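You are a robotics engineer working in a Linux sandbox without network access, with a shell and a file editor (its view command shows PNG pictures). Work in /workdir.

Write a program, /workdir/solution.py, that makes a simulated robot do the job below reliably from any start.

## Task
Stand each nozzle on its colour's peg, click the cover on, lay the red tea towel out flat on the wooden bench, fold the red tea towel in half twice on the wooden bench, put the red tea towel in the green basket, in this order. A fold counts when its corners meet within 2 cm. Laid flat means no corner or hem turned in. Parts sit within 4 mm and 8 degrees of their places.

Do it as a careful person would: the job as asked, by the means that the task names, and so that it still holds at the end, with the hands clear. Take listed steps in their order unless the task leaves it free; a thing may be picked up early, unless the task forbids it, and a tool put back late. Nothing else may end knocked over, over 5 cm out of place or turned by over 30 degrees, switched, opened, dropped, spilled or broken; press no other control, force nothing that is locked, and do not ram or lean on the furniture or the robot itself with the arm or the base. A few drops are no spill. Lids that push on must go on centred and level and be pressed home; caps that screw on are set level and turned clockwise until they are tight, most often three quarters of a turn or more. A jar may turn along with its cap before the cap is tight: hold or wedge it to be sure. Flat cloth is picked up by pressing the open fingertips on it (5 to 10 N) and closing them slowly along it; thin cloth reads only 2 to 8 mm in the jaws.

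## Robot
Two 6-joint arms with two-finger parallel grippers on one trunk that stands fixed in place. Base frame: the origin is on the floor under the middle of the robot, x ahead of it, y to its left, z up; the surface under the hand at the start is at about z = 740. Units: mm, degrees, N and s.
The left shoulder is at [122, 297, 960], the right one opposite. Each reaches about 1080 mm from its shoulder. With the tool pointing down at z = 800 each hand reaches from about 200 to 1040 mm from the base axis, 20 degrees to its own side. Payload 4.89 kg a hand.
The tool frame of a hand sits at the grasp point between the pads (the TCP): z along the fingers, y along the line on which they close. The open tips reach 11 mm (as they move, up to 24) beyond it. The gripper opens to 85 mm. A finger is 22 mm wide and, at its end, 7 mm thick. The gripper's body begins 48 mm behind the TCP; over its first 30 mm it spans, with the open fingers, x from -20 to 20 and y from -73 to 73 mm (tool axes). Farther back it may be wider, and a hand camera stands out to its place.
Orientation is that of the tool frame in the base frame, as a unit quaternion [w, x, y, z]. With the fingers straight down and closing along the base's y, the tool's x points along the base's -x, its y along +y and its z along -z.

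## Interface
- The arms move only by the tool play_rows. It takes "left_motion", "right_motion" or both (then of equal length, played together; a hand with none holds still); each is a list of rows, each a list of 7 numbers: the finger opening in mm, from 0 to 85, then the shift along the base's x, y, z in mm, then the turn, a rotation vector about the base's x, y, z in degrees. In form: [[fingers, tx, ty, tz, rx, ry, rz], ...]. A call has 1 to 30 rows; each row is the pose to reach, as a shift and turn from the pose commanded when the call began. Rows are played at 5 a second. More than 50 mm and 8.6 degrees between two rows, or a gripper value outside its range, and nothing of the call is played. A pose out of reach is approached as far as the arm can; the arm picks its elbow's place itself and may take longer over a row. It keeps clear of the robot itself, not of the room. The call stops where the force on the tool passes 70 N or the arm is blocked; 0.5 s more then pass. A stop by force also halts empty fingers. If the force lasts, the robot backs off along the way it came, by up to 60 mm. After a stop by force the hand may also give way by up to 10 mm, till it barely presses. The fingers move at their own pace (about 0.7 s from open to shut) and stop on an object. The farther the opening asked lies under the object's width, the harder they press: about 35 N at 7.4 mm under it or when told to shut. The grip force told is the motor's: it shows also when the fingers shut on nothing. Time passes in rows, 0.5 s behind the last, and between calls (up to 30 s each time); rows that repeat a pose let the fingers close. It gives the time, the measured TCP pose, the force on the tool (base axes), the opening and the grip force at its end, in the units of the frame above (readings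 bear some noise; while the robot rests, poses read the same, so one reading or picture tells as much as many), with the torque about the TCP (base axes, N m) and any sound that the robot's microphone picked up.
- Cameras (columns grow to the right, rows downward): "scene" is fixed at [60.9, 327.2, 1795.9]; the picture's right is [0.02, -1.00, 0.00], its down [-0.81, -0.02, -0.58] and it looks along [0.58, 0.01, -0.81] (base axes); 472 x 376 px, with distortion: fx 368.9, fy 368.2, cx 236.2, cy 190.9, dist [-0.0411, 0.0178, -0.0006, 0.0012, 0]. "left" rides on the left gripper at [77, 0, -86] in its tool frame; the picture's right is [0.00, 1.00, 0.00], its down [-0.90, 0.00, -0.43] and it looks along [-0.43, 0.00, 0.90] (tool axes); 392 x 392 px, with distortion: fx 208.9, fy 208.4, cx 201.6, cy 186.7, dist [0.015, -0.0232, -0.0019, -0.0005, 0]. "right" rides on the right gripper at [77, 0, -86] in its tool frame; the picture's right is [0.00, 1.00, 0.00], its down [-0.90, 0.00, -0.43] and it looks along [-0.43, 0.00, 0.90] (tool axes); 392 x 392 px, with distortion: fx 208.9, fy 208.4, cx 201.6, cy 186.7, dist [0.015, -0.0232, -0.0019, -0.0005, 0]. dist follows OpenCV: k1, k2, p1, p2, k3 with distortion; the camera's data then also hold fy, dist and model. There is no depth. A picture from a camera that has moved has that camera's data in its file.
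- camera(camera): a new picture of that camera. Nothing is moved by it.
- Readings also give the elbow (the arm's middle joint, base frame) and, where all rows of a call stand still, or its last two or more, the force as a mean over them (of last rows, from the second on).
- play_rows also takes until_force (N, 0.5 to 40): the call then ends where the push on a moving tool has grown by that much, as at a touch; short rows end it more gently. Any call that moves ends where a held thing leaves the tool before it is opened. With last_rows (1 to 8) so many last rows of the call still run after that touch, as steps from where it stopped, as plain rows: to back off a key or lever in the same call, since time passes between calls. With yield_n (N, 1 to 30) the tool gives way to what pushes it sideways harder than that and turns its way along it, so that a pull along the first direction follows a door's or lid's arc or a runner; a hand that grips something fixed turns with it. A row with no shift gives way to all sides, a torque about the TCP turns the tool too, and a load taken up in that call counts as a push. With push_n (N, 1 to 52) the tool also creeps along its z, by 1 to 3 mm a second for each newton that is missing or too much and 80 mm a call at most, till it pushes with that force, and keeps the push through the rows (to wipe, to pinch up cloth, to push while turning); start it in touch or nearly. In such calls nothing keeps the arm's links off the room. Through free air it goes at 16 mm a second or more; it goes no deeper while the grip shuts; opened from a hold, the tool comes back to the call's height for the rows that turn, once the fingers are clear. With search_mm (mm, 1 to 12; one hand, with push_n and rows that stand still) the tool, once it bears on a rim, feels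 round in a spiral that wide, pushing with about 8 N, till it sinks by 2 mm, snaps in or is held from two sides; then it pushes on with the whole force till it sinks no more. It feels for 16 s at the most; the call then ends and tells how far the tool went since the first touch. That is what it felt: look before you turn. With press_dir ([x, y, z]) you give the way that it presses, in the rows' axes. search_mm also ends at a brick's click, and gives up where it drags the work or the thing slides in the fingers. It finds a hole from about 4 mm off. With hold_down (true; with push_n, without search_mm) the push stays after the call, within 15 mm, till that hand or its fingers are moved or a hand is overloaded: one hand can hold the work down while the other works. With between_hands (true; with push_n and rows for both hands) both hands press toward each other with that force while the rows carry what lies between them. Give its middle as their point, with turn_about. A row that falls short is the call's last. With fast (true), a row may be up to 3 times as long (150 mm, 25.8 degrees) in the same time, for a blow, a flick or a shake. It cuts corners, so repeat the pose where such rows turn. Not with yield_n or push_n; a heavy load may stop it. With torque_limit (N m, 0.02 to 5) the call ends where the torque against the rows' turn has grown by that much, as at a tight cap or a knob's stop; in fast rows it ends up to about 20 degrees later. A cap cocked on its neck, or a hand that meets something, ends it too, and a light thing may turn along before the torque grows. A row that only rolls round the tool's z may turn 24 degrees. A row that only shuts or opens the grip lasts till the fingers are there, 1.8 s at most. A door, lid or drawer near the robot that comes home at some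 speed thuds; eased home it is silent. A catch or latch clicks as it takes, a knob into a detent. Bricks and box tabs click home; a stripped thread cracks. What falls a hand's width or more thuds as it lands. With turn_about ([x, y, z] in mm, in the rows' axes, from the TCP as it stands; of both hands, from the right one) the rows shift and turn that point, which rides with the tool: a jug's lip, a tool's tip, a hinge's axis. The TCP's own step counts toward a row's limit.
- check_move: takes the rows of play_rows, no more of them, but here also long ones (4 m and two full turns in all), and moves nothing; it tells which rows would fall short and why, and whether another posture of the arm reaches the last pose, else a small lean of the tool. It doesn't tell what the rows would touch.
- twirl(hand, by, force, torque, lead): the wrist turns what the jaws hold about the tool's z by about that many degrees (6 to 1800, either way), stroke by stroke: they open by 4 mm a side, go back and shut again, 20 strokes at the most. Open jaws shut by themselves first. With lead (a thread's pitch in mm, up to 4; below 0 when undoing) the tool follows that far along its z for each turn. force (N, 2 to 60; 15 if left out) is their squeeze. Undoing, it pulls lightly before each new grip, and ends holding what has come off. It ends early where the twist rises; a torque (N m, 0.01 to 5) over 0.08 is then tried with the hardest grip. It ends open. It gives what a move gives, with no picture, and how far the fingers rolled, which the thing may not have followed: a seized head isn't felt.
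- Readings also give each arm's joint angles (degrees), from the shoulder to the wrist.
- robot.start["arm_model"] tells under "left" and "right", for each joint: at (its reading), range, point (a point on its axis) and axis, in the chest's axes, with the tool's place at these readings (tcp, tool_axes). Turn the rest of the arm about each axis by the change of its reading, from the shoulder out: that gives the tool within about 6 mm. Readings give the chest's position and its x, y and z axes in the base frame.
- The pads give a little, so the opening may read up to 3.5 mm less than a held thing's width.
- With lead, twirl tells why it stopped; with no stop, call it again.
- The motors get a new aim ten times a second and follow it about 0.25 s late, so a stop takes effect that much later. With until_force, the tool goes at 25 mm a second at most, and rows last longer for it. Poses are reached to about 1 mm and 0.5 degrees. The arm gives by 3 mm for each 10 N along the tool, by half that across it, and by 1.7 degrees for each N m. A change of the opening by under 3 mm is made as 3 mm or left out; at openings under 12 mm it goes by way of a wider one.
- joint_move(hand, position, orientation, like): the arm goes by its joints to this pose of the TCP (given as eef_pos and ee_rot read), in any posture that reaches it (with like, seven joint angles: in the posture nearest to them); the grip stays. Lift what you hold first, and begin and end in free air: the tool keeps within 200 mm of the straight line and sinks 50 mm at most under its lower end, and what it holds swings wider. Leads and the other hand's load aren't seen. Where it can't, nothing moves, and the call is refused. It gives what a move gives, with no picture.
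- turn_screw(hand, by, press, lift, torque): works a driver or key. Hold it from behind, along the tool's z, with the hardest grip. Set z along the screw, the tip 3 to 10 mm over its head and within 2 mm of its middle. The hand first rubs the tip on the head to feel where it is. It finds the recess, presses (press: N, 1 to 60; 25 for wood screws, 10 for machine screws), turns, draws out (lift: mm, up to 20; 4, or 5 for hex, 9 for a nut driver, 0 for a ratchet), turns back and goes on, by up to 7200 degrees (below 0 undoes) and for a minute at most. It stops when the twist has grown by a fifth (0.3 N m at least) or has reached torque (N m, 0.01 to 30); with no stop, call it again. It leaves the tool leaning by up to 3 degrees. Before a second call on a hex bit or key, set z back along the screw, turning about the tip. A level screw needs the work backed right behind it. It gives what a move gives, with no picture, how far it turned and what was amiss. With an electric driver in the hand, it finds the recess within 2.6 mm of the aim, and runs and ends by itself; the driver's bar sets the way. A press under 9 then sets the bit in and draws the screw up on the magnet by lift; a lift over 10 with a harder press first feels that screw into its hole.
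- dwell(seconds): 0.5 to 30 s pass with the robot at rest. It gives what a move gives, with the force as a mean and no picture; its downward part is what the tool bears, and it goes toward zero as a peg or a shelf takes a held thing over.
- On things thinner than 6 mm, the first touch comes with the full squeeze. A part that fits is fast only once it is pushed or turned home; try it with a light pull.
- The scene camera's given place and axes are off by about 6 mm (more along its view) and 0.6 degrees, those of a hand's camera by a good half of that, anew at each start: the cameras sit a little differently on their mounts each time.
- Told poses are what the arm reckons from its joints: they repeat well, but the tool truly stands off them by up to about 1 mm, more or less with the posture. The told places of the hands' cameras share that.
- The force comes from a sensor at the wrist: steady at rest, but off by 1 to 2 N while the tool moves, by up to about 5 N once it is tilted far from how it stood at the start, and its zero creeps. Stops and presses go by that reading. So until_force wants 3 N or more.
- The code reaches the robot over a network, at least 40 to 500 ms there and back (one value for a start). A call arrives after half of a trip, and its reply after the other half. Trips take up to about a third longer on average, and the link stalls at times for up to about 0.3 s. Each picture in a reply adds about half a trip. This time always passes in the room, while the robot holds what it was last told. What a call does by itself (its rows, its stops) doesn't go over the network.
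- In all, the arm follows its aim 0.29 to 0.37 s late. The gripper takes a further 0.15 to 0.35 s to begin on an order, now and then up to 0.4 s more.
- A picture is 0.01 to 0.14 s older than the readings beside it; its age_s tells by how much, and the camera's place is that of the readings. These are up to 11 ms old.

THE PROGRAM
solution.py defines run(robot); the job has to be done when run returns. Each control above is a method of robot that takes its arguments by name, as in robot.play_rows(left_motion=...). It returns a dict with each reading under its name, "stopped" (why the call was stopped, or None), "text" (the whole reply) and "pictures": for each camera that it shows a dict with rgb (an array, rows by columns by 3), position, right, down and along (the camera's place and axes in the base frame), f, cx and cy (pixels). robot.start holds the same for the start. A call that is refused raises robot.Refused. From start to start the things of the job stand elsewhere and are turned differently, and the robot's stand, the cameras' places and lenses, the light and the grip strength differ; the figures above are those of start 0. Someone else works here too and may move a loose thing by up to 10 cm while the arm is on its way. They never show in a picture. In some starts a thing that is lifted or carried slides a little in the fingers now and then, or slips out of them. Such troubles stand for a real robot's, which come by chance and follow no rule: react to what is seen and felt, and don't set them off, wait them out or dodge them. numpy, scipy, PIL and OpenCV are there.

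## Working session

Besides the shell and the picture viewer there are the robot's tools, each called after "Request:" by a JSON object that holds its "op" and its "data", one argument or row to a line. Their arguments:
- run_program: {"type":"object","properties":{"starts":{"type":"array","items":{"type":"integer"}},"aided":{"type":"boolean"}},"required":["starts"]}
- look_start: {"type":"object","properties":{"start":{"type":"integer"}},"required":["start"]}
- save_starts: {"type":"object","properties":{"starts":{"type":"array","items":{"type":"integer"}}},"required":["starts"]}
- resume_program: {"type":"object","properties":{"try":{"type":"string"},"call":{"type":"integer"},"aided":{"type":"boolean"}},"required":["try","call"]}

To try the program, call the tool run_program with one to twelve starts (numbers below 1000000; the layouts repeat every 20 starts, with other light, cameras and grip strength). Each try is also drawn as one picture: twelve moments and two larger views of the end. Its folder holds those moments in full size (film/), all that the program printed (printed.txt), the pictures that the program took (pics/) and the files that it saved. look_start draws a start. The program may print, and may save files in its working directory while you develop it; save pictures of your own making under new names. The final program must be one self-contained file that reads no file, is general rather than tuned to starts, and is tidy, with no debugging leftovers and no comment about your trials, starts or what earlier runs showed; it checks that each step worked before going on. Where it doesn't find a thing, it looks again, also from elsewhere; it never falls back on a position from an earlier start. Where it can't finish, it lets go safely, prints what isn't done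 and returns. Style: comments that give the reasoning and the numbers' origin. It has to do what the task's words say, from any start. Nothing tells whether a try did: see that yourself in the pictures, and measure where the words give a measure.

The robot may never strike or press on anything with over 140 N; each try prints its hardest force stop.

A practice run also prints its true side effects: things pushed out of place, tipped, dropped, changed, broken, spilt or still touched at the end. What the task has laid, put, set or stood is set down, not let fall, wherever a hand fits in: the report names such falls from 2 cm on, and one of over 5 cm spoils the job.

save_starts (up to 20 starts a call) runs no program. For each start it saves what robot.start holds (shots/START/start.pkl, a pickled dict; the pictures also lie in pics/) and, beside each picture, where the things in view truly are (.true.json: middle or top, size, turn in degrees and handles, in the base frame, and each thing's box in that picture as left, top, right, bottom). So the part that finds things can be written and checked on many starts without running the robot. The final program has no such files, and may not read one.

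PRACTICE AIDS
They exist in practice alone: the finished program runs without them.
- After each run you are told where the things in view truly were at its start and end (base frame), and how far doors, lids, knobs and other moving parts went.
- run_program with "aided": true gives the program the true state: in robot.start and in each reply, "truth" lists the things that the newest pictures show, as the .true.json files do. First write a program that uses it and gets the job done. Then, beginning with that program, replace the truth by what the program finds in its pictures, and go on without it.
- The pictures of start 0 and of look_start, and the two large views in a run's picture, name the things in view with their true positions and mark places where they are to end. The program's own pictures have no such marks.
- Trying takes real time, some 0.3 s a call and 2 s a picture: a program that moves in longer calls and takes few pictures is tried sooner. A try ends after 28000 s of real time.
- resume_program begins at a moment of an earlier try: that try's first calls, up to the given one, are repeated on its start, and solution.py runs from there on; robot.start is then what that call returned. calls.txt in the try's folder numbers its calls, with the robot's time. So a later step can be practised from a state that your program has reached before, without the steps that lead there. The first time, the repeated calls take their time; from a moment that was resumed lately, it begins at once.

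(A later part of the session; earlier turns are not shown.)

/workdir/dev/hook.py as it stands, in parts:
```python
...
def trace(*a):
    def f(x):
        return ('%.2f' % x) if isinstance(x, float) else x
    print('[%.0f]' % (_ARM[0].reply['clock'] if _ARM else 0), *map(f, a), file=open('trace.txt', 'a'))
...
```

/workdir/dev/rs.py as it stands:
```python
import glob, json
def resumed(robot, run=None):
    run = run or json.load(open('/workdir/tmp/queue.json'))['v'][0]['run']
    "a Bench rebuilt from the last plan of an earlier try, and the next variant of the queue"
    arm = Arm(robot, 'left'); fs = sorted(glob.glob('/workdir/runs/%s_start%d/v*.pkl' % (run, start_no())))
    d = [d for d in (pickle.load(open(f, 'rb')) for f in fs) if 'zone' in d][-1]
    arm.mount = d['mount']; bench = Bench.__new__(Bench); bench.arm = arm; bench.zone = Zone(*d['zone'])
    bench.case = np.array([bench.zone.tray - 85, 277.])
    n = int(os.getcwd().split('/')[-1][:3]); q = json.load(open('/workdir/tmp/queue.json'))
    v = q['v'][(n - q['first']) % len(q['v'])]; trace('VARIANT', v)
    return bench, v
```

View /tmp/m.jpg

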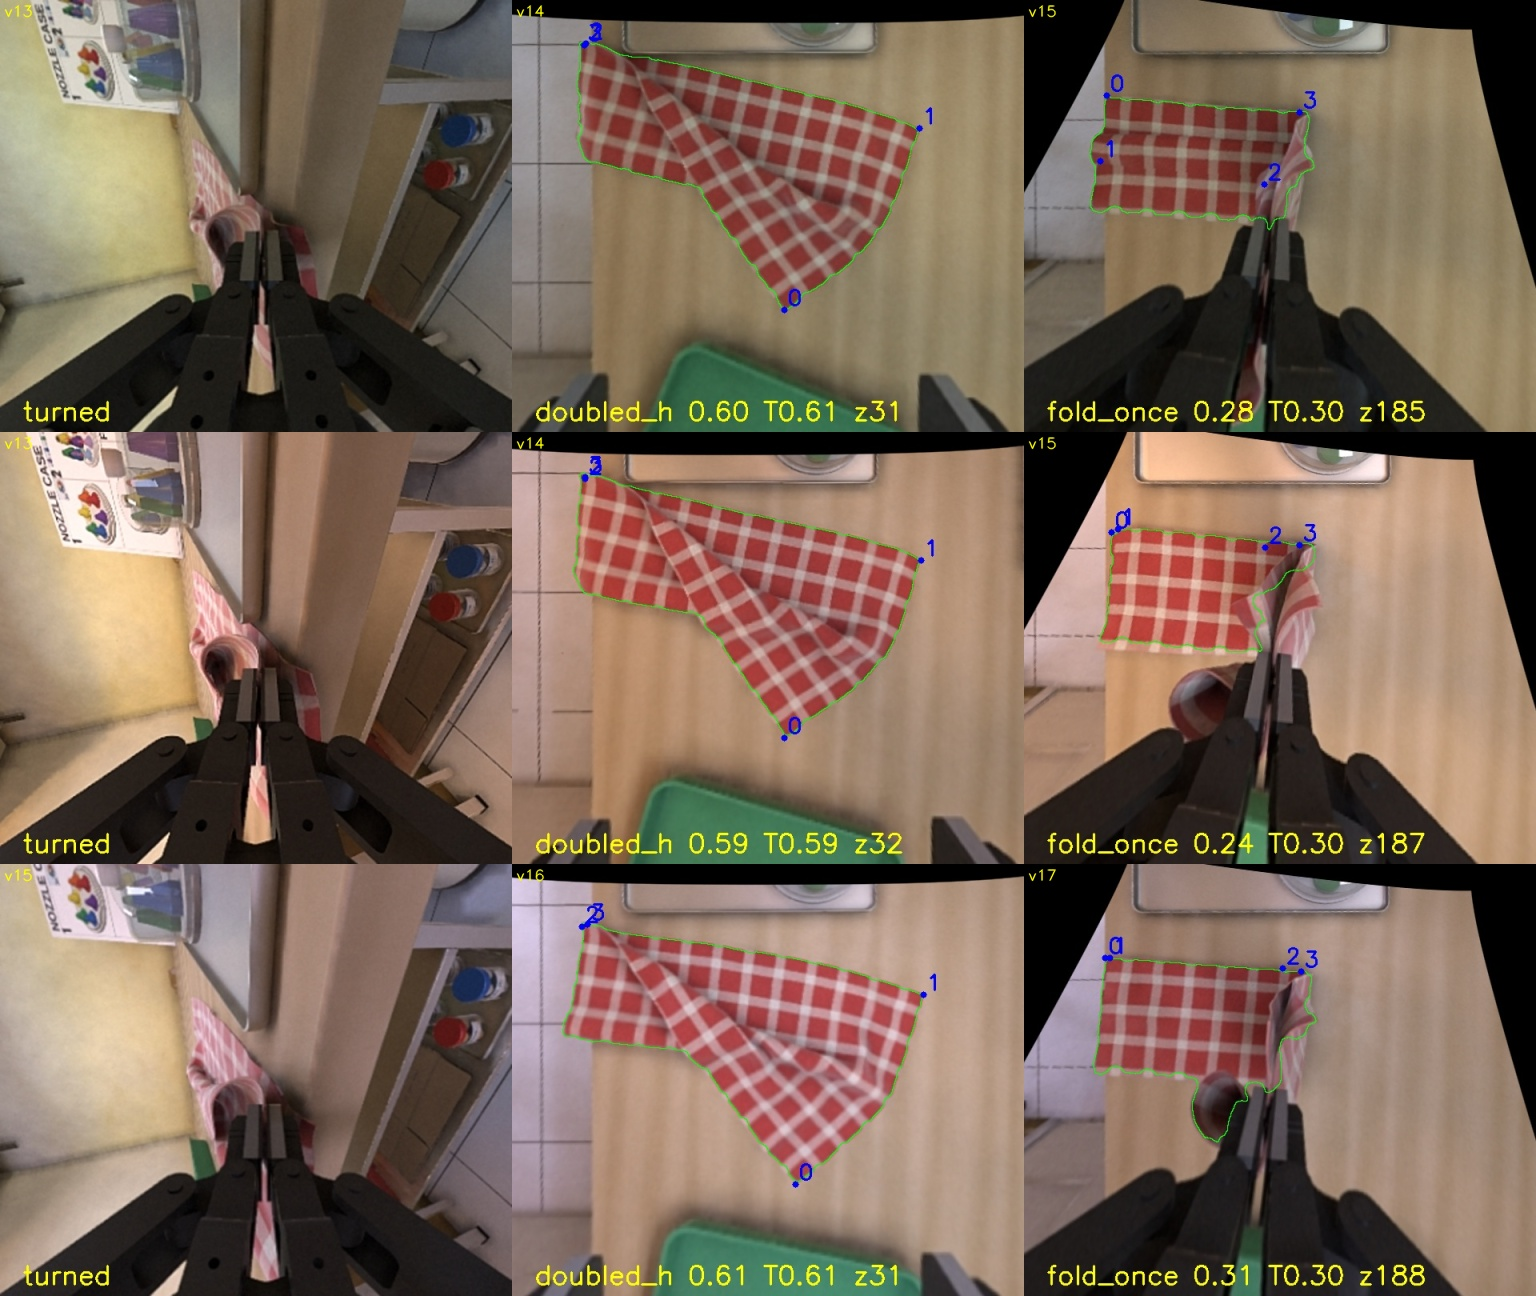

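```bash
cd /workdir; cat > dev/tab4.py <<'E'
import sys,glob,re,ast,numpy as np
def corners(l): return np.array(ast.literal_eval(re.search(r'\[\[.*?\]\]',l).group(0)),float)
def vecs(l): return [np.array(m.split(),float) for m in re.findall(r'\[([^\]]*)\]',l)[1:]]
f=lambda v:'('+','.join('%.0f'%x for x in v)+')'
rows=[]
for r in sys.argv[1:]:
  for d in sorted(glob.glob(f'runs/{r}_start*'),key=lambda d:int(d.split('start')[-1])):
    try: L=open(d+'/trace.txt').read().split('\n')
    except: continue
    o={}; n=0
    for i,l in enumerate(L):
        if ' cone ' in l:
            v=vecs(l); o['ang']=v[1][0]; o['h']=v[2][1]; n+=1
            t=L[i-1]; s=np.array(ast.literal_eval(t[t.rindex('[['):]),float); o['seen']=s[:2]
        elif 'REL held' in l and 'ang' in o: c=corners(l); o['c2']=c[2]; o['c3']=c[3]; o['gap']=L[i-1].split()[3]
        elif 'SPREAD folded' in l: o['F']='/'.join(l.split()[3:5])
        elif 'SPREAD END' in l: o['E']='/'.join(l.split()[3:5])
    if 'c2' in o: rows.append((o['ang'],d[5:].replace('_start','/').ljust(8),'ang %.1f h %.0f n%d'%(o['ang'],o['h'],n),'seen',f(o['seen'].ravel()),'c2',f(o['c2']),'c3',f(o['c3']),o['gap'],o.get('F'),o.get('E')))
for r in sorted(rows): print(*r[1:])
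E
python3 dev/tab4.py 113 114 115 116
```

```text
116/101  ang 7.4 h -22 n1 seen (-174,-9,-34,-36) c2 (-27,-13,4) c3 (-31,-8,7) 4.30 6/15 9/12
116/97   ang 8.3 h -26 n1 seen (-163,-13,-25,-39) c2 (-25,-13,4) c3 (-29,-8,4) 4.30 7/18 15/21
115/63   ang 8.8 h -23 n1 seen (-167,-14,-33,-33) c2 (-25,-13,4) c3 (-30,-11,5) 4.40 7/16 6/14
115/78   ang 10.2 h -19 n1 seen (-168,-11,-32,-35) c2 (-28,-15,4) c3 (-33,-11,4) 4.40 11/13 9/15
116/99   ang 10.2 h -19 n1 seen (-173,-5,-32,-32) c2 (-18,-14,3) c3 (-28,-10,3) 4.00 15/15 15/15
115/85   ang 10.8 h -21 n1 seen (-184,-7,-42,-40) c2 (-25,-15,4) c3 (-33,-6,8) 4.00 16/17 16/16
116/90   ang 10.8 h -20 n1 seen (-163,-8,-26,-36) c2 (-29,-10,3) c3 (-32,-4,8) 4.10 12/12 9/11
116/92   ang 10.8 h -22 n1 seen (-178,-10,-37,-38) c2 (-21,-15,4) c3 (-29,-9,4) 4.40 12/14 14/14
115/68   ang 11.3 h -19 n1 seen (-174,-6,-36,-31) c2 (-30,-9,3) c3 (-32,-3,8) 4.00 9/12 7/14
116/95   ang 12.1 h -21 n1 seen (-186,-12,-46,-37) c2 (-23,-13,3) c3 (-30,-8,3) 4.20 11/15 10/12
115/72   ang 12.4 h -20 n1 seen (-157,-9,-20,-29) c2 (-30,-14,5) c3 (-32,-8,7) 4.30 15/15 16/16
115/88   ang 12.4 h -22 n1 seen (-198,-16,-51,-16) c2 (-24,-12,3) c3 (-28,-11,4) 4.40 8/14 8/14
115/75   ang 12.6 h -24 n1 seen (-182,-15,-47,-26) c2 (-21,-15,4) c3 (-30,-12,4) 4.40 8/14 11/13
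116/96   ang 12.6 h -22 n1 seen (-200,-13,-53,-22) c2 (-14,10,0) c3 (-23,-9,5) 4.50 18/26 28/28
115/79   ang 13.2 h -18 n1 seen (-193,-4,-55,-39) c2 (-21,-17,4) c3 (-30,-11,4) 4.40 13/15 12/14
116/91   ang 13.5 h -25 n1 seen (-199,-13,-51,-16) c2 (81,10,1) c3 (-20,-8,2) 2.30 108/108 141/141
116/94   ang 13.8 h -22 n1 seen (-189,-12,-53,-28) c2 (-30,-12,4) c3 (-32,-7,8) 3.90 14/14 9/14
115/83   ang 14.3 h -23 n2 seen (-201,-7,-53,-17) c2 (-28,-7,2) c3 (-29,-3,5) 4.00 7/12 7/8
116/93   ang 14.4 h -22 n1 seen (-202,-10,-74,-29) c2 (-30,-16,5) c3 (-32,-11,5) 4.40 11/14 8/13
116/98   ang 14.5 h -23 n2 seen (-207,-9,-80,-26) c2 (-30,-12,3) c3 (-30,-8,4) 3.80 9/13 6/10
116/89   ang 14.6 h -23 n1 seen (-197,-12,-48,-16) c2 (-25,-15,4) c3 (-24,-10,4) 3.80 14/14 14/14
115/82   ang 15.0 h -16 n1 seen (-211,-3,-77,-35) c2 (-30,-10,4) c3 (-28,-11,5) 4.00 7/14 6/12
115/87   ang 15.2 h -22 n2 seen (-213,-3,-80,-28) c2 (-25,-13,4) c3 (-28,-9,5) 4.40 12/13 13/14
115/77   ang 15.7 h -22 n1 seen (-220,-7,-89,-29) c2 (-34,-11,4) c3 (-31,-7,5) 4.40 11/12 8/13
```

```bash
cd /workdir; sed -i "s/elif 'REL held' in l and 'ang' in o:/elif 'REL held' in l and 'ang' in o and 'F' not in o:/" dev/tab4.py; python3 dev/tab4.py 108 109 110 111 112 113 114 115 116; cat dev/g17.py; cat dev/q.py
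```

```text
116/101  ang 7.4 h -22 n1 seen (-174,-9,-34,-36) c2 (-49,-6,-3) c3 (-49,-2,8) 2.50 6/15 9/12
116/97   ang 8.3 h -26 n1 seen (-163,-13,-25,-39) c2 (-49,-9,0) c3 (-48,-1,13) 2.40 7/18 15/21
115/63   ang 8.8 h -23 n1 seen (-167,-14,-33,-33) c2 (-48,-8,-4) c3 (-49,-6,12) 2.30 7/16 6/14
115/78   ang 10.2 h -19 n1 seen (-168,-11,-32,-35) c2 (-50,-6,-4) c3 (-51,-1,7) 2.20 11/13 9/15
116/99   ang 10.2 h -19 n1 seen (-173,-5,-32,-32) c2 (-40,-6,0) c3 (-49,3,5) 2.30 15/15 15/15
115/85   ang 10.8 h -21 n1 seen (-184,-7,-42,-40) c2 (-48,-4,1) c3 (-54,5,7) 2.40 16/17 16/16
116/90   ang 10.8 h -20 n1 seen (-163,-8,-26,-36) c2 (-51,-5,-4) c3 (-52,4,9) 2.20 12/12 9/11
116/92   ang 10.8 h -22 n1 seen (-178,-10,-37,-38) c2 (-45,-7,-7) c3 (-51,2,8) 2.40 12/14 14/14
115/68   ang 11.3 h -19 n1 seen (-174,-6,-36,-31) c2 (-49,-3,-7) c3 (-48,4,7) 2.40 9/12 7/14
116/95   ang 12.1 h -21 n1 seen (-186,-12,-46,-37) c2 (-48,-5,-7) c3 (-55,4,8) 2.30 11/15 10/12
115/72   ang 12.4 h -20 n1 seen (-157,-9,-20,-29) c2 (-50,-7,-4) c3 (-48,0,7) 2.40 15/15 16/16
115/88   ang 12.4 h -22 n1 seen (-198,-16,-51,-16) c2 (-45,-4,-5) c3 (-46,-1,10) 2.70 8/14 8/14
115/75   ang 12.6 h -24 n1 seen (-182,-15,-47,-26) c2 (-40,-5,1) c3 (-47,0,8) 2.40 8/14 11/13
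116/96   ang 12.6 h -22 n1 seen (-200,-13,-53,-22) c2 (-26,-7,-14) c3 (-44,-1,11) 2.40 18/26 28/28
115/79   ang 13.2 h -18 n1 seen (-193,-4,-55,-39) c2 (-45,-1,-1) c3 (-51,5,10) 2.40 13/15 12/14
116/91   ang 13.5 h -25 n1 seen (-199,-13,-51,-16) c2 (-35,-6,-16) c3 (-44,-1,10) 3.20 108/108 141/141
116/94   ang 13.8 h -22 n1 seen (-189,-12,-53,-28) c2 (-52,-5,-4) c3 (-52,1,7) 2.30 14/14 9/14
115/83   ang 14.3 h -23 n2 seen (-201,-7,-53,-17) c2 (-49,-4,-8) c3 (-51,3,3) 2.30 7/12 7/8
116/93   ang 14.4 h -22 n1 seen (-202,-10,-74,-29) c2 (-48,-4,-8) c3 (-48,1,10) 2.40 11/14 8/13
116/98   ang 14.5 h -23 n2 seen (-207,-9,-80,-26) c2 (-52,-1,-4) c3 (-49,4,6) 2.40 9/13 6/10
116/89   ang 14.6 h -23 n1 seen (-197,-12,-48,-16) c2 (-49,-7,-8) c3 (-49,-1,6) 2.40 14/14 14/14
115/82   ang 15.0 h -16 n1 seen (-211,-3,-77,-35) c2 (-51,9,-7) c3 (-47,10,13) 2.40 7/14 6/12
115/87   ang 15.2 h -22 n2 seen (-213,-3,-80,-28) c2 (-45,-3,-8) c3 (-47,4,2) 2.30 12/13 13/14
115/77   ang 15.7 h -22 n1 seen (-220,-7,-89,-29) c2 (-52,0,-6) c3 (-48,4,10) 2.40 11/12 8/13
def truth(bench):
    w = _T['red tea towel']; return np.c_[bench.zone.to_local(w['own_corners']), np.array(w['own_corners'])[:, 2] - 740]

def slacken(bench, towel, v):
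    c0, c1 = towel.corners[2], towel.corners[3]
    if v.get('mode', 'arc') == 'arc':
        spot = c0 + v.get('at', [-55, -25])
        goal = c1 + turned(UP, -v['deg'])[:2, :2] @ (spot - c1)
        bench.slide(spot, goal, direction(90), -v['deg'])
    else:
        spot = c0 + v.get('at', [-22, -22])
        bench.slide(spot, spot + v['by'], direction(90), gap=0)

def turn_test(bench, front, v):
    arm, tips = bench.arm, bench.tips
    top, end, bulge = v.get('top', 105), v.get('end', 35), v.get('bulge', 0)
    towel = bench.towel(); T0 = truth(bench)
    if v.get('deg') or v.get('by'):
        slacken(bench, towel, v); bench.towel(); trace('PRE', (truth(bench) - T0).round().astype(int).tolist())
    view = arm.look_down_on(bench.zone.to_base(front[1] - [40, 80]), BENCH + 75, bench.zone.along, 60, CLEAR + 60)
    far = corner_seen(bench, view, 1)
    far[1] = (far[1] + 2 * front[1, 1]) / 3
    arm.go((arm.commanded + 90 * UP, None), rest=0)
    skew = bench.easy_skew(front[0, 0], 8)
    start = bench.take_hem(far[0] - 9, roll=-180)
    if start is None: return
    mirrored = (start - far) * [-1, 1] + [-3, 3.5 - 0.3 * skew]
    arch = [tips(spot - [0, bulge * np.interp(share, [0.3, 0.75, 1], [0, 1, 0])], height, np.interp(share, [0.7, 1], [LEVEL, 45]), skew * share, roll=-180 * (1 - share))
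            for spot, height, share in fold_path(start, front[0] + mirrored + [v.get('short', 14), 2], top, end)]
    arm.go(*arch, step=25, rest=2)
    before = corner_seen(bench, arm.look(), -1); T1 = truth(bench)
    arm.go(tips(before + mirrored, end - 2, 45, skew), step=10, rest=2)
    corner = corner_seen(bench, arm.look(), -1); T2 = truth(bench)
    near = int(np.argmin(T0[:, 0] + T0[:, 1])); farc = int(np.argmax(T0[:, 0] - T0[:, 1])); rear = int(np.argmax(T0[:, 0] + T0[:, 1])); c1 = 6 - near - farc - rear
    trace('EXP', 'c2', T0[near], 'drag', (T1 - T0)[near, :2], (T2 - T1)[near, :2], 'c0', (T2 - T0)[rear, :2], 'c1', (T2 - T0)[c1, :2])
    arm.go(tips(corner + mirrored, 15, 20, skew), step=10)
    snap('turned'); T4 = truth(bench)
    arm.grip(14)
    arm.go(tips(corner + mirrored - [15, 16], 16, 20, skew - 4), step=8, rest=0)
    bench.let_go(14)
    bench.towel(); T5 = truth(bench)
    trace('EXP2', 'held', T4[farc] - T4[near], 'free', T5[farc] - T5[near])

@guarded
def run(robot):
    bench, v = resumed(robot)
    turn_test(bench, front_corners(bench.towel()), v)
"usage: q.py test 'python list of dicts' : build solution.py and set the queue of variants for the next resumes"
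import sys,json,glob,os
n=max(int(os.path.basename(d)[:3]) for d in glob.glob('/workdir/runs/*'))+1
json.dump(dict(first=n,v=eval(sys.argv[2])),open('/workdir/tmp/queue.json','w'))
os.system('cd /workdir; cat src/p*.py dev/hook.py dev/rs.py dev/%s.py > solution.py; python3 -m py_compile solution.py'%sys.argv[1]); print('first',n)
```

```bash
cd /workdir; cat dev/rs.py; cat src/p5_basket.py src/p6_run.py; for s in 91 96 97 89; do echo $s; grep "cone" runs/116_start$s/trace.txt; t=$(grep -m1 "cone" runs/116_start$s/trace.txt | cut -d']' -f1 | tr -d '['); awk -v t=$t '$2>t-4 && $2<t+2' runs/116_start$s/calls.txt | cut -c1-60; done
```

```text
import glob, json
def resumed(robot, run=None):
    run = run or json.load(open('/workdir/tmp/queue.json'))['v'][0]['run']
    "a Bench rebuilt from the last plan of an earlier try, and the next variant of the queue"
    arm = Arm(robot, 'left'); fs = sorted(glob.glob('/workdir/runs/%s_start%d/v*.pkl' % (run, start_no())))
    d = [d for d in (pickle.load(open(f, 'rb')) for f in fs) if 'zone' in d][-1]
    arm.mount = d['mount']; bench = Bench.__new__(Bench); bench.arm = arm; bench.zone = Zone(*d['zone'])
    bench.case = np.array([bench.zone.tray - 85, 277.])
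    n = int(os.getcwd().split('/')[-1][:3]); q = json.load(open('/workdir/tmp/queue.json'))
    v = q['v'][(n - q['first']) % len(q['v'])]; trace('VARIANT', v)
    return bench, v


# ------------------------------------------------------------------------------------------------------- basket

GRIP = 30.0       # the folded towel is held this near its corners, so that they cannot part
SKEW = 30.0       # and with the fingers turned toward its middle, which also spares the arm's reach
TILT = hanging_tilt(PACK, GRIP)


def way_down(bench, centre, lengthwise, skew):
    """Poses that lay the hanging towel down round `centre`, far end first.

    At the end the hand is steep enough for its body to clear the basket's rim.
    """
    yaw = 90 - heading(lengthwise) + TILT
    return [bench.tips(centre + ahead * direction(90 - yaw), height, pitch, yaw, skew - TILT) for ahead, height, pitch in
            [(80, 300, 20), (100, 250, 20), (90, 210, 20), (50, 165, 25), (-65, 62, 50), (-100, 29, 55)]]


def way_into(bench, basket, skew, shift=0.0):
    """The way down into the basket, or None if it is out of reach.  The floor has 29 mm to spare round the towel."""
    centre = basket.centre + [shift, 0] - 14 * basket.crosswise - 8 * basket.lengthwise
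    poses = way_down(bench, centre, basket.lengthwise, skew)
    return poses if all(bench.arm.reaches(*pose) for pose in poses) else None


def fetch_basket(bench):
    """Slide the basket back to its place, or as little nearer as the arm needs."""
    basket = bench.basket()
    for _ in range(3):
        back = 10 - bench.basket_shift if bench.basket_shift > 25 else 0
        shift = next((by for by in back - np.arange(0, 150, 5) if way_into(bench, basket, SKEW - 3, by)), None)
        trace("fetch", bench.basket_shift, shift)
        if shift is None:
            break
        if shift == 0:
            return basket
        # Another 5 mm cover the error of the next look.
        basket = bench.shift_basket(basket, shift - 5)
    raise Failed("the basket could not be brought within reach")


def open_end_out(bench, basket):
    """Slide the folded towel until its open end stands out over the edge.  Returns the place to hold and its direction."""
    pack = bench.towel()
    # The robot's body leaves more room for a skewed hand farther along the edge.
    here, last = pack.corners[0, 0] + GRIP, basket.near - 19 - PACK[0] + GRIP
    along = next((along for along in np.arange(here, last, 20) if bench.easy_skew(along - 5, SKEW) == SKEW), last)
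    if along > here + 15:
        spot = pack.centre + 25 * pack.crosswise
        bench.slide(spot, spot + [along - here, 0], pack.crosswise, 90 - heading(pack.lengthwise))
        pack = bench.towel()
    length = None
    for count in range(4):
        foot, inward = pack.side(-1, 20, 150)
        sideward = -left_of(inward)
        across, reach = (pack.outline - foot) @ sideward, (pack.outline - foot) @ inward
        # The end droops once it overhangs, so from then on it is told from the fold at the rear.
        rear = np.median(reach[(abs(across - 50) < 25) & (reach > 120)])
        length = length or rear - np.percentile(reach[(abs(across - 35) < 20) & (reach < reach.min() + 40)], 30)
        hold = foot + inward * (rear - length) + GRIP * sideward
        trace("open end", hold, inward * 57.3, length)
        if count == 3 or hold[1] < 1 - OVERHANG:
            break
        spot = hold + 55 * inward + 45 * sideward
        bench.slide(spot, spot - [0, hold[1] + OVERHANG + 3], inward, 90 - heading(inward))
        pack = bench.towel()
    return hold, inward


def carry_to_basket(bench, basket):
    """Take the folded towel by its corners and lay it in the basket, or back on the bench if that has been moved away."""
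    arm, tips = bench.arm, bench.tips
    hold, inward = open_end_out(bench, basket)
    square = 90 - heading(inward)
    skew = bench.easy_skew(hold[0], SKEW + square)
    start = bench.take_hem(hold[0], skew)
    if start is None:
        return
    rel(bench, 'held')
    # The wrist is nearly straight here and its joints swing fast, so the hand leaves the edge slowly and unturned.
    held = arm.go(tips(start, 14, LEVEL, 0, skew), tips(start + [0, 12], 45, LEVEL, 0, skew), step=10, rest=0)
    skew -= square
    lift = [tips(start + ahead * direction(90 - square - TILT), height, pitch, square + TILT, skew - TILT)
            for ahead, height, pitch in [(45, 110, 20), (110, 210, 30), (150, 300, 30)]]
    # From here the camera sees the basket on both sides of the hanging towel.
    lookouts = [tips(basket.centre - [back, 0], 300, 70, 0, skew - TILT) for back in (165, 200, 235, 270)]
    if not (held and arm.go(*lift, next((pose for pose in lookouts if arm.reaches(*pose)), lookouts[-1]), step=20, rest=3)):
        return
    try:
        poses = way_into(bench, Basket(arm.look(), bench.zone), skew)
    except Failed:
        poses = None
    trace("carry", skew, square, poses is not None)
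    poses = poses or way_down(bench, np.array([bench.zone.tray + 110, 135]), direction(90), skew)
    if arm.go(poses[0], step=20, rest=5):
        arm.go(*poses[1:], step=15)
    rel(bench, 'down')
    arm.grip(16)
    back = arm.commanded - 45 * arm.axes[:, 2]
    arm.go((back, None), (back + 120 * UP, None), step=15, rest=0)


def pat(bench, spot):
    """Press lightly on the folded towel's corners: one that was laid down bent would prop up those above it."""
    arm, axes = bench.arm, downward(*bench.upright([spot], direction(90)))
    arm.travel(*bench.touching(spot, 45, axes), CLEAR + 20, 0)
    arm.move(bench.touching(spot, 0, axes), step=4, rest=0, until_force=4)
    trace("pat", spot, arm.position - bench.touching(spot, 0, axes)[0], arm.force)
    arm.go((arm.commanded + 50 * UP, None), step=10, rest=0)


def put_in_basket(bench):
    for _ in range(3):
        carry_to_basket(bench, fetch_basket(bench))
        basket = bench.basket()
        towel = Towel(Plan(basket.view, bench.zone, BENCH + 12))
        spread_now(bench.zone, 'END', basket.centre)
        if basket.holds(towel.outline):
            pat(bench, towel.corners[0] + 12 * (towel.crosswise + towel.lengthwise))
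            spread_later(bench, 'END', basket.centre)
            return
        if basket.holds(towel.centre):
            raise Failed("the towel lies on the basket's rim")
    raise Failed("the towel could not be put in the basket")


def return_basket(bench):
    """Leave the basket within 35 mm of where it was found."""
    for _ in range(3):
        if bench.basket_shift > 35:
            bench.shift_basket(bench.basket(), -bench.basket_shift)
        elif bench.basket_shift < -35:
            bench.push_basket(bench.basket(), -bench.basket_shift)


# ------------------------------------------------------------------------------------------------------ the job

def leave(arm, bench):
    """Set down whatever the hand still holds, and lift it clear."""
    if arm.asked_gap < 30 and arm.gap > CLOTH_GAP:
        arm.go((arm.commanded + 25 * UP, None), step=10)
        if bench and bench.zone.to_local(arm.position)[1] < 60:
            # Let go in front of the bench, the towel would fall to the floor.
            height = max(arm.position[2] - BENCH, 150)
            arm.go((at(arm.position[:2], BENCH + height), None), bench.tips((0, 200), height, 45), step=20)
        arm.move((at(arm.position[:2], BENCH + 15), None), step=5, rest=0, until_force=4)
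        arm.grip(min(arm.gap + 14, 85))
        arm.go((arm.commanded - 40 * arm.axes[:, 2], None), step=15)
    arm.go((at(arm.position[:2], max(arm.position[2], CLEAR + 80)), None))


def run(robot):
    arm, bench = Arm(robot, "left"), None
    to_do = ["stand the nozzles on their pegs", "click the cover on", "lay the towel flat", "fold it twice",
             "put it in the basket"]
    try:
        park(Arm(robot, "right"))
        case, cover = stand_nozzles(arm)
        to_do.pop(0)
        case = click_cover(arm, case, cover)
        to_do.pop(0)
        bench = Bench(arm, case)
        bench.make_room()
        towel = lay_flat(bench)
        to_do.pop(0)
        if fold_twice(bench, towel):
            to_do.pop(0)
        put_in_basket(bench)
        to_do.pop()
    except (Failed, robot.Refused) as problem:
        print("Stopped:", problem)
        trace("FAILED", problem)
    for tidy_up in (lambda: leave(arm, bench), lambda: bench and return_basket(bench)):
        try:
            tidy_up()
        except (Failed, robot.Refused) as problem:
            print("Could not tidy up:", problem)
    print("Not done: " + "; ".join(to_do) if to_do else "Done.")
    trace("TODO", to_do)
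91
[391] cone [-98.8 405.6] [13.5 55.7] [-152.1  -25. ] -0.24
198 388.4 s play_rows
199 391.1 s play_rows
200 391.2 s camera
201 391.4 s check_move
96
[432] cone [-100.5  408.2] [12.6 55.9] [-151.5  -22.2] -4.91
199 428.5 s play_rows
200 431.5 s play_rows
201 431.8 s camera
202 432.4 s check_move
97
[386] cone [-107.6  407.9] [ 8.3 56.7] [-115.1  -26.5] 5.19
206 383.4 s play_rows
207 385.9 s play_rows
208 386.0 s camera
209 386.2 s check_move
89
[440] cone [-89.7 406.9] [14.6 55.4] [-149.8  -23. ] 1.54
213 437.6 s play_rows
214 440.3 s play_rows
215 440.5 s camera
216 440.9 s check_move
```

```bash
cd /workdir; cat src/p0_head.py src/p2_see.py
```

```text
"""Stand six nozzles on their pegs, click the cover on, spread a tea towel, fold it twice, put it in its basket.

Units are mm, degrees and N in the robot's base frame.  The left hand does all the work, as the right one does not
reach the free part of the bench.  Every place comes from the left hand's camera; the constants below are sizes of
the robot and of the parts.
"""
import itertools

import cv2
import numpy as np
from scipy import ndimage
from scipy.optimize import least_squares
from scipy.spatial.transform import Rotation

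BENCH = 740.0            # height of the work top, from the robot's description
SHOULDER = 960.0         # height of the shoulders
CAMERA_AHEAD = 77.0      # the hand camera stands this far out along the tool's x
UP = np.array([0.0, 0.0, 1.0])


class Failed(Exception):
    """A step of the job could not be done."""


# ---------------------------------------------------------------------------------------------------- geometry

def unit(vector):
    vector = np.asarray(vector, float)
    return vector / max(np.linalg.norm(vector), 1e-9)


def distance(p, q):
    return np.linalg.norm(np.asarray(p, float) - q, axis=-1)


def heading(vector):
    return float(np.degrees(np.arctan2(vector[1], vector[0])))


def direction(degrees):
    return np.stack([np.cos(np.radians(degrees)), np.sin(np.radians(degrees))], axis=-1)


def left_of(vector):
    return np.array([-vector[1], vector[0]])


def wrap(degrees, period=360.0):
    return (degrees + period / 2) % period - period / 2


def at(xy, z):
    """Points of the plane lifted to the height z."""
    xy = np.asarray(xy, float)
    return np.concatenate([xy, np.full(xy.shape[:-1] + (1,), float(z))], axis=-1)


def circle(xy, z, radius, count=36):
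    return at(np.asarray(xy) + radius * direction(np.arange(count) * 360 / count), z)


def turned(axis, degrees):
    return Rotation.from_rotvec(unit(axis) * degrees, degrees=True).as_matrix()


def downward(yaw, lean=0.0):
    """Fingers down, closing across the heading `yaw`, with the camera behind; `lean` tips them along it."""
    return turned(UP, yaw) @ turned([0, 1, 0], -lean) @ np.diag([-1.0, 1.0, -1.0])


def sideways(yaw, pitch, skew=0.0, roll=0.0):
    """A hand whose jaws lie in the plane of a cloth that runs away along `yaw` and `pitch` degrees downward.

    `skew` turns the fingers to the left within that plane.  The camera is on the right, or with a roll of -180
    on the left.
    """
    across = at(direction(yaw + 90), 0)
    return turned(across, pitch) @ turned(UP, skew) @ turned(across, -90) @ downward(yaw + 90) @ turned(UP, roll)


def tip_reach(gap):
    """How far the fingertips lie beyond the TCP: they swing on 57 mm links, from 11 mm open to 24 mm shut."""
    return np.sqrt(57.0 ** 2 - (gap / 2 - 6) ** 2) - 33.0


# --------------------------------------------------------------------------------------------------------- arm

class Arm:
    """One arm, moved by absolute poses."""

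    def __init__(self, robot, hand):
        self.robot, self.hand = robot, hand
        self.axis = np.array(robot.start["arm_model"][hand]["point"][0][:2])
        self.mount = np.zeros(6)      # shift and turn of the camera off its told place, in its own axes
        self.asked_gap = 85.0
        self._read(robot.start)

    def _read(self, reply):
        self.reply = reply
        self.position = np.array(reply[self.hand + "_eef_pos"], float)
        w, x, y, z = reply[self.hand + "_ee_rot"]
        self.axes = Rotation.from_quat([x, y, z, w]).as_matrix()
        self.force = np.array(reply[self.hand + "_force"], float)
        self.gap = reply[self.hand + "_finger_gap"]
        # Rows count from the commanded pose, which under load lies beyond the measured one by the arm's give:
        # 0.3 mm/N along the tool and half that across.  Readings under 2.5 N may be the sensor's drift.
        self.commanded = self.position.copy()
        if np.linalg.norm(self.force) > 2.5:
            self.commanded -= self.axes @ (self.axes.T @ self.force * [0.15, 0.15, 0.3])

    def _motion(self, poses):
        return {self.hand + "_motion": [[float(gap), *map(float, position - self.commanded),
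                                         *map(float, Rotation.from_matrix(axes @ self.axes.T).as_rotvec(degrees=True))]
                                        for gap, position, axes in poses]}

    def can_go(self, *waypoints):
        """Whether the robot finds these poses within its reach and clear of its own body."""
        reply = self.robot.check_move(**self._motion([(self.asked_gap, *pose) for pose in waypoints]))
        return "fall short" not in reply["text"]

    def play(self, poses, **options):
        """Play (gap, position, axes) rows.  Returns why the call was stopped, or None."""
        for first in range(0, len(poses), 30):
            part = poses[first:first + 30]
            self._read(self.robot.play_rows(**self._motion(part), **options))
            self.asked_gap = part[-1][0]
            if self.reply["stopped"]:
                return self.reply["stopped"]
            # A row that is out of reach ends a call without a word.
            if not options and distance(self.position, part[-1][1]) > 20:
                return "a place was out of reach"
        return None

    def move(self, *waypoints, gap=None, step=45.0, rest=1, **options):
        """Go through (position, axes) waypoints on straight lines; axes of None keep the orientation."""
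        gap = self.asked_gap if gap is None else gap
        position, axes, poses = self.commanded, self.axes, []
        for goal, goal_axes in waypoints:
            goal, goal_axes = np.asarray(goal, float), axes if goal_axes is None else goal_axes
            turn = Rotation.from_matrix(goal_axes @ axes.T).as_rotvec(degrees=True)
            # A row may take 50 mm and 8.6 degrees.
            count = max(1, int(np.ceil(max(distance(goal, position) / step, np.linalg.norm(turn) / 7.5))))
            poses += [(gap, position + (goal - position) * share,
                       Rotation.from_rotvec(turn * share, degrees=True).as_matrix() @ axes)
                      for share in np.arange(1, count + 1) / count]
            position, axes = goal, goal_axes
        return self.play(poses + [(gap, position, axes)] * rest, **options)

    def go(self, *waypoints, **options):
        """Move through free air.  Returns False if what the hand held has slipped out, which ends the move."""
        stopped = self.move(*waypoints, **options)
        if stopped and "left the tool" not in stopped:
            raise Failed(f"the arm was stopped on its way ({stopped})")
        return not stopped

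    def travel(self, goal, axes, height, gap=None):
        """Rise to `height`, cross over and come down on the goal."""
        start, goal = self.commanded, np.asarray(goal, float)
        route = [(at(start[:2], height), None)] if start[2] < height - 3 else []
        # The wrist cannot turn through the heading that points back at the arm's base, so a long turn is split.
        before = wrap(heading(self.axes[:, 1]) - 90 - self.outward(start))
        after = wrap(heading(axes[:, 1]) - 90 - self.outward(goal))
        over = at(goal[:2], max(height, goal[2]))
        if abs(after - before) > 140:
            middle = (at(start[:2], max(height, start[2])) + over) / 2
            route.append((middle, downward(self.outward(middle) + (before + after) / 2)))
        route.append((over, axes))
        if goal[2] < height - 0.5:
            route.append((goal, axes))
        if not self.go(*route, gap=gap):
            self.go(*route[-2:], gap=gap)

    def grip(self, gap):
        """Set the fingers and return the opening they come to."""
        self.play([(gap, self.commanded, self.axes)] * 3)
        return self.gap

    def outward(self, xy):
        """Heading of the arm's plane when the hand is at xy; the wrist stands 133 mm to the side of that plane."""
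        offset = np.asarray(xy)[:2] - self.axis
        return heading(offset) + np.degrees(np.arcsin(min(133 / np.linalg.norm(offset), 1)))

    def reaches(self, position, axes):
        """Whether the pose can be reached with the elbow still a little bent; the lengths are the arm model's."""
        wrist = position - 242 * axes[:, 2] - at(self.axis, SHOULDER)
        ahead = at(direction(self.outward(wrist[:2] + self.axis)), 0)
        forearm_end = wrist - 100 * unit(np.cross(axes[:, 2], np.cross(UP, ahead)))
        return np.hypot(forearm_end @ ahead, forearm_end[2]) < 810

    def easy_yaw(self, xy, yaw):
        """Of the two headings that close the fingers on the same line, the one nearer the wrist's middle."""
        return self.outward(xy) + wrap(yaw - self.outward(xy), 180)

    def look(self):
        return View(self.robot.camera(camera=self.hand)["pictures"][self.hand], self.mount)

    def look_down_on(self, xy, z, yaw=None, gap=None, height=860.0):
        """Take a picture with the camera straight above xy and the TCP at the height z."""
        yaw = self.outward(xy) if yaw is None else yaw
        self.travel(at(xy + CAMERA_AHEAD * direction(yaw), z), downward(yaw), min(height, z), gap)
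        return self.look()


# ------------------------------------------------------------------------------------------------------ camera

class View:
    """A picture of a hand camera, with the camera's place corrected by `mount`."""

    def __init__(self, picture, mount):
        self.picture, self.rgb = picture, picture["rgb"]
        told = np.array([picture["right"], picture["down"], picture["along"]], float)
        self.axes = Rotation.from_rotvec(mount[3:], degrees=True).as_matrix() @ told
        self.position = np.array(picture["position"], float) + mount[:3] @ told
        self.lens = np.array([[picture["f"], 0, picture["cx"]], [0, picture["fy"], picture["cy"]], [0, 0, 1]])
        self.distortion = np.array(picture["dist"], float)

    def pixels(self, points):
        local = (np.asarray(points, float) - self.position) @ self.axes.T
        depth = np.maximum(local[..., 2], 1.0)
        x, y = local[..., 0] / depth, local[..., 1] / depth
        k1, k2, p1, p2, k3 = self.distortion
        r2 = np.minimum(x * x + y * y, 2.2)    # beyond the picture's corners the polynomial would fold back
        radial = 1 + r2 * (k1 + r2 * (k2 + r2 * k3))
        u = x * radial + 2 * p1 * x * y + p2 * (r2 + 2 * x * x)
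        v = y * radial + 2 * p2 * x * y + p1 * (r2 + 2 * y * y)
        return np.stack([u, v], axis=-1) * self.lens.diagonal()[:2] + self.lens[:2, 2]

    def on_plane(self, pixel, z):
        x, y = cv2.undistortPoints(np.array([[pixel]], float), self.lens, self.distortion).ravel()
        ray = np.array([x, y, 1.0]) @ self.axes
        return (self.position + ray * (z - self.position[2]) / min(ray[2], -0.05))[:2]

    def sample(self, image, points):
        """Values of an image of this view at a grid of points in the room."""
        where = self.pixels(points).astype(np.float32)
        return cv2.remap(image, where[..., 0], where[..., 1], cv2.INTER_LINEAR)

    def hsv(self):
        return cv2.cvtColor(cv2.GaussianBlur(self.rgb.astype(np.float32) / 255, (0, 0), 0.8), cv2.COLOR_RGB2HSV)


# ------------------------------------------------------------------------------------ seeing bench and towel

# Sizes measured in pictures: the flat towel, and the rim of the basket with its height.
WIDTH, LENGTH = 292.0, 431.0
BASKET_SIZE, BASKET_HEIGHT = np.array([241.0, 308.0]), 38.0
CLOTH = BENCH + 2.0
OVERVIEW = BENCH + 365.0       # from here the camera sees 130 mm behind it, 400 mm to each side and far ahead

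# The corners of a rectangle in the zone's axes: front near, front far, rear far, rear near.
CORNERS = np.array([(-1.0, -1.0), (1.0, -1.0), (1.0, 1.0), (-1.0, 1.0)])


def disc(radius):
    return cv2.getStructuringElement(cv2.MORPH_ELLIPSE, (2 * radius + 1, 2 * radius + 1))


def opened(mask, radius):
    return cv2.morphologyEx(mask.astype(np.uint8), cv2.MORPH_OPEN, disc(radius)) > 0


def closed(mask, radius):
    return cv2.morphologyEx(mask.astype(np.uint8), cv2.MORPH_CLOSE, disc(radius)) > 0


def grown(mask, radius):
    return cv2.dilate(mask.astype(np.uint8), disc(radius)) > 0


def largest_patch(mask):
    labels, count = ndimage.label(mask)
    return ndimage.binary_fill_holes(labels == 1 + np.argmax(np.bincount(labels.ravel())[1:])) if count else mask


class Zone:
    """Axes on the bench.  The first runs along the front edge, away from the robot; the second leads inward."""

    FIRST, SHAPE = np.array([-330, -120]), (940, 720)      # the part that plans show, at 1 mm a pixel
    LOOKOUT = np.array([-90.0, 215.0])                     # where the camera stands to see all of the flat towel

    def __init__(self, origin, inward, tray=-300.0):
        self.origin, self.inward, self.along = np.asarray(origin, float), inward, inward + 90
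        self.tray = tray                                   # how far along the edge the tray reaches
        self.axes = direction(np.array([self.along, self.inward]))
        self.grid = self.to_base(self.FIRST + np.moveaxis(np.indices(self.SHAPE), 0, -1))

    @classmethod
    def seen_from(cls, xy, yaw):
        """Stand-in axes for a camera at xy with this heading, while the bench's edge is not known."""
        return cls(xy - cls.LOOKOUT @ direction(np.array([yaw, yaw - 90])), yaw - 90)

    def to_base(self, local):
        return self.origin + np.asarray(local, float) @ self.axes

    def to_local(self, xy):
        return (np.asarray(xy, float)[..., :2] - self.origin) @ self.axes.T

    def points(self, mask):
        return np.argwhere(mask) + self.FIRST.astype(float)

    def pick(self, image, local, order=1):
        """Values of a plan's image at points of the zone."""
        where = np.moveaxis(np.atleast_2d(local) - self.FIRST, -1, 0)
        return ndimage.map_coordinates(image, where, order=order).reshape(np.shape(local)[:-1])


class Plan:
    """A view redrawn from above and sorted by colour ratios, which shade does not change.

    Against the wood, log(red / green) is 0.7 higher on the towel's checks and 0.5 lower on the basket, and
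    log(green / blue) is some 0.2 lower all over the towel and on the floor.  Cloth is sought where `within` is true.
    """

    def __init__(self, view, zone, z=CLOTH, within=True):
        self.view, self.zone = view, zone
        self.rgb = view.sample(view.rgb, at(zone.grid, z))
        self.seen = ~grown(~self.rgb.any(axis=2), 4)
        self.light = np.log(cv2.GaussianBlur(self.rgb.astype(np.float32), (0, 0), 1.3) + 6)
        red, yellow = self.light[..., 0] - self.light[..., 1], self.light[..., 1] - self.light[..., 2]
        red -= np.median(red[self.seen])
        yellow -= np.percentile(yellow[self.seen & (np.abs(red) < 0.15)], 75)
        # Bench and floor, without what is coloured and without the black fingers.
        green = self.light[..., 1]
        self.plain = self.seen & ~grown((np.abs(red) > 0.25) | (green < np.median(green[self.seen]) - 0.7), 8)
        self.green = opened(self.seen & (red < -0.3), 3)
        # The pink stripes count only next to the checks, and a blurred edge only up to half its height.
        pink = (red - yellow) * within
        checks = largest_patch(closed(opened(self.seen & (pink > 0.5) & (red > 0.2), 1), 11))
        stripes = (red > 0.07) & (pink > 0.26) & (pink > 0.5 * cv2.dilate(pink, disc(3))) & grown(checks, 18)
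        self.cloth = largest_patch(closed(checks | opened(stripes, 1), 9))


def box_round(points):
    """Centre, lengthwise direction (leading inward), length and width of the least rectangle round points."""
    centre, (first, second), angle = cv2.minAreaRect(np.asarray(points, np.float32))
    lengthwise = direction(angle if first > second else angle + 90)
    return np.array(centre), lengthwise * (1 if lengthwise[1] > 0 else -1), max(first, second), min(first, second)


class Towel:
    """The towel's outline in the zone's axes."""

    def __init__(self, plan, least=0.08):
        self.plan, self.zone = plan, plan.zone
        self.share = plan.cloth.sum() / (WIDTH * LENGTH)
        if self.share < least:
            raise Failed("the towel was not found")
        self.depth = cv2.distanceTransform(plan.cloth.astype(np.uint8), cv2.DIST_L2, 5)
        self.outline = self.zone.points(plan.cloth & (self.depth < 1.5))
        self.centre, self.lengthwise, self.length, self.width = box_round(self.outline)
        self.crosswise = -left_of(self.lengthwise)
        self.corners = np.array([self.corner(signs) for signs in CORNERS])

    def inside(self, local):
        """How far points lie inside the outline."""
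        return self.zone.pick(self.depth, local, order=0)

    def side(self, sign, start, stop):
        """A line through the near (-1) or far (1) side of the outline between two distances from the edge.

        Returns the point at which it meets the edge, and its direction, leading inward.
        """
        rows = [row for row in np.arange(int(start), stop, 3) if (self.outline[:, 1] == row).any()]
        if len(rows) < 8:
            raise Failed("the towel does not lie as expected")
        slope, offset = np.polyfit(rows, [sign * (sign * self.outline[self.outline[:, 1] == row, 0]).max() for row in rows], 1)
        return np.array([offset, 0.0]), unit([slope, 1])

    def corner(self, signs):
        """The outermost point toward a corner of the box, without the mask's rounding and the picture's blur."""
        ways = signs[:, None] * np.array([self.crosswise, self.lengthwise])
        reach = self.outline @ ways.T
        near = distance(reach, reach[np.argmax(reach.sum(axis=1))]) < 12
        return (reach[near].max(axis=0) - [0.5, 2]) @ ways


def front_edge(plans, around, case, robot):
    """A point on the bench's edge near `around` and the heading into the bench, both in the base frame.

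    Of the lines that part the case from the robot, it is the strongest one that two plans show in the same place.
    Joints and shadows on the floor lie lower, so they shift from one plan to the other.
    """
    zone = plans[0].zone
    near = plans[0].plain & plans[1].plain & (distance(zone.grid, around) < 330)
    near[1::2] = near[:, 1::2] = False
    first, second = [np.stack(np.gradient(cv2.GaussianBlur(plan.light, (0, 0), 2), axis=(0, 1)), axis=-1)[near] @ zone.axes
                     for plan in plans]
    cells, offsets, best = zone.grid[near] - around, np.arange(-330.0, 331, 2), (0.0, 0.0, 0.0)
    for inward in range(360):
        way = direction(inward)
        parts = ((robot - around) @ way < offsets - 80) & (offsets < (case - around) @ way - 80)
        if parts.any():
            # The edge changes the log of the light by 0.02 to 0.05 a millimetre, the grain by a tenth of that.
            shared = np.minimum((first @ way * (second @ way)).sum(axis=1) / 0.03 ** 2, 1)
            rows = np.round((cells @ way + 330) / 2).astype(int)
            score = parts * np.bincount(rows, shared, 331) / (np.bincount(rows, minlength=331) + 40)
            best = max(best, (score.max(), offsets[np.argmax(score)], inward))
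    score, offset, inward = best
    trace("edge", score, offset, inward)
    if score < 0.15:
        raise Failed("the bench's edge was not found")
    return refine_edge(plans[0], around + offset * direction(inward), inward)


def refine_edge(plan, point, inward):
    """Fit a rough edge to the steepest change of colour, station by station."""
    stations, steps = np.arange(-200.0, 201, 5), np.arange(-14.0, 14.1, 0.5)
    for _ in range(2):
        across, along = direction(inward), direction(inward + 90)
        places = plan.zone.to_local(point + steps[None, :, None] * across + stations[:, None, None] * along)
        change = np.linalg.norm([ndimage.gaussian_filter(plan.zone.pick(channel, places), (1, 3), order=(0, 1))
                                 for channel in np.moveaxis(plan.light, -1, 0)], axis=0)
        free = plan.zone.pick(plan.plain.astype(float), places).min(axis=1) > 0.5
        good = free & (change.max(axis=1) > 0.005)
        if good.sum() < 20:
            raise Failed("the bench's edge was not found")
        found = steps[change.argmax(axis=1)][good]
        shift, slope = least_squares(lambda line: line[0] + line[1] * stations[good] - found, [0, 0], loss="cauchy").x
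        point, inward = point + shift * across, inward - np.degrees(np.arctan(slope))
    return point, inward


def tray_side(plan, case):
    """How far along the edge the tray reaches.  The wood's grain runs that way, so only the rim draws a line."""
    places = np.stack(np.meshgrid(np.arange(case[0], case[0] + 190), case[1] + np.arange(-200.0, 40, 2)), axis=-1)
    slope = np.abs(ndimage.gaussian_filter1d(plan.zone.pick(plan.light[..., 1], places), 1.5, axis=1, order=1))
    free = plan.zone.pick((plan.seen & ~grown(plan.cloth | ~plan.seen, 12)).astype(float), places) > 0.5
    lines = np.flatnonzero(((slope > 0.025) & free).sum(axis=0) > 0.6 * len(places))
    return case[0] + max(lines[-1] if len(lines) else 0, CASE_RADIUS + 10)


class Basket:
    """The basket's rim in the zone's axes, from a view that looks at it along the front edge."""

    def __init__(self, view, zone):
        self.view = view
        # The towel may hide its middle, so all large green patches on this side of the tray count.
        labels, _ = ndimage.label(Plan(view, zone, BENCH + BASKET_HEIGHT).green)
        green = zone.points((labels > 0) & (np.bincount(labels.ravel()) > 1500)[labels])
        green = green[green[:, 0] > zone.tray + 50]
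        if len(green) < 0.2 * BASKET_SIZE.prod():
            raise Failed("the basket was not found")
        centre, self.lengthwise, length, width = box_round(green)
        self.crosswise = -left_of(self.lengthwise)
        if not (-10 < width - BASKET_SIZE[0] < 30 and abs(length - BASKET_SIZE[1]) < 15):
            raise Failed("the basket was not found")
        # The outside of the near wall widens the green patch, so the far side is the one to go by.
        self.centre = centre + self.crosswise * (width - BASKET_SIZE[0]) / 2
        # Its corners are rounded to 25 mm.
        self.near = self.centre[0] - 25 - (BASKET_SIZE / 2 - 25) @ np.abs([self.crosswise[0], self.lengthwise[0]])

    def holds(self, points):
        return (np.abs((points - self.centre) @ np.array([self.crosswise, self.lengthwise]).T) < BASKET_SIZE / 2).all()
```

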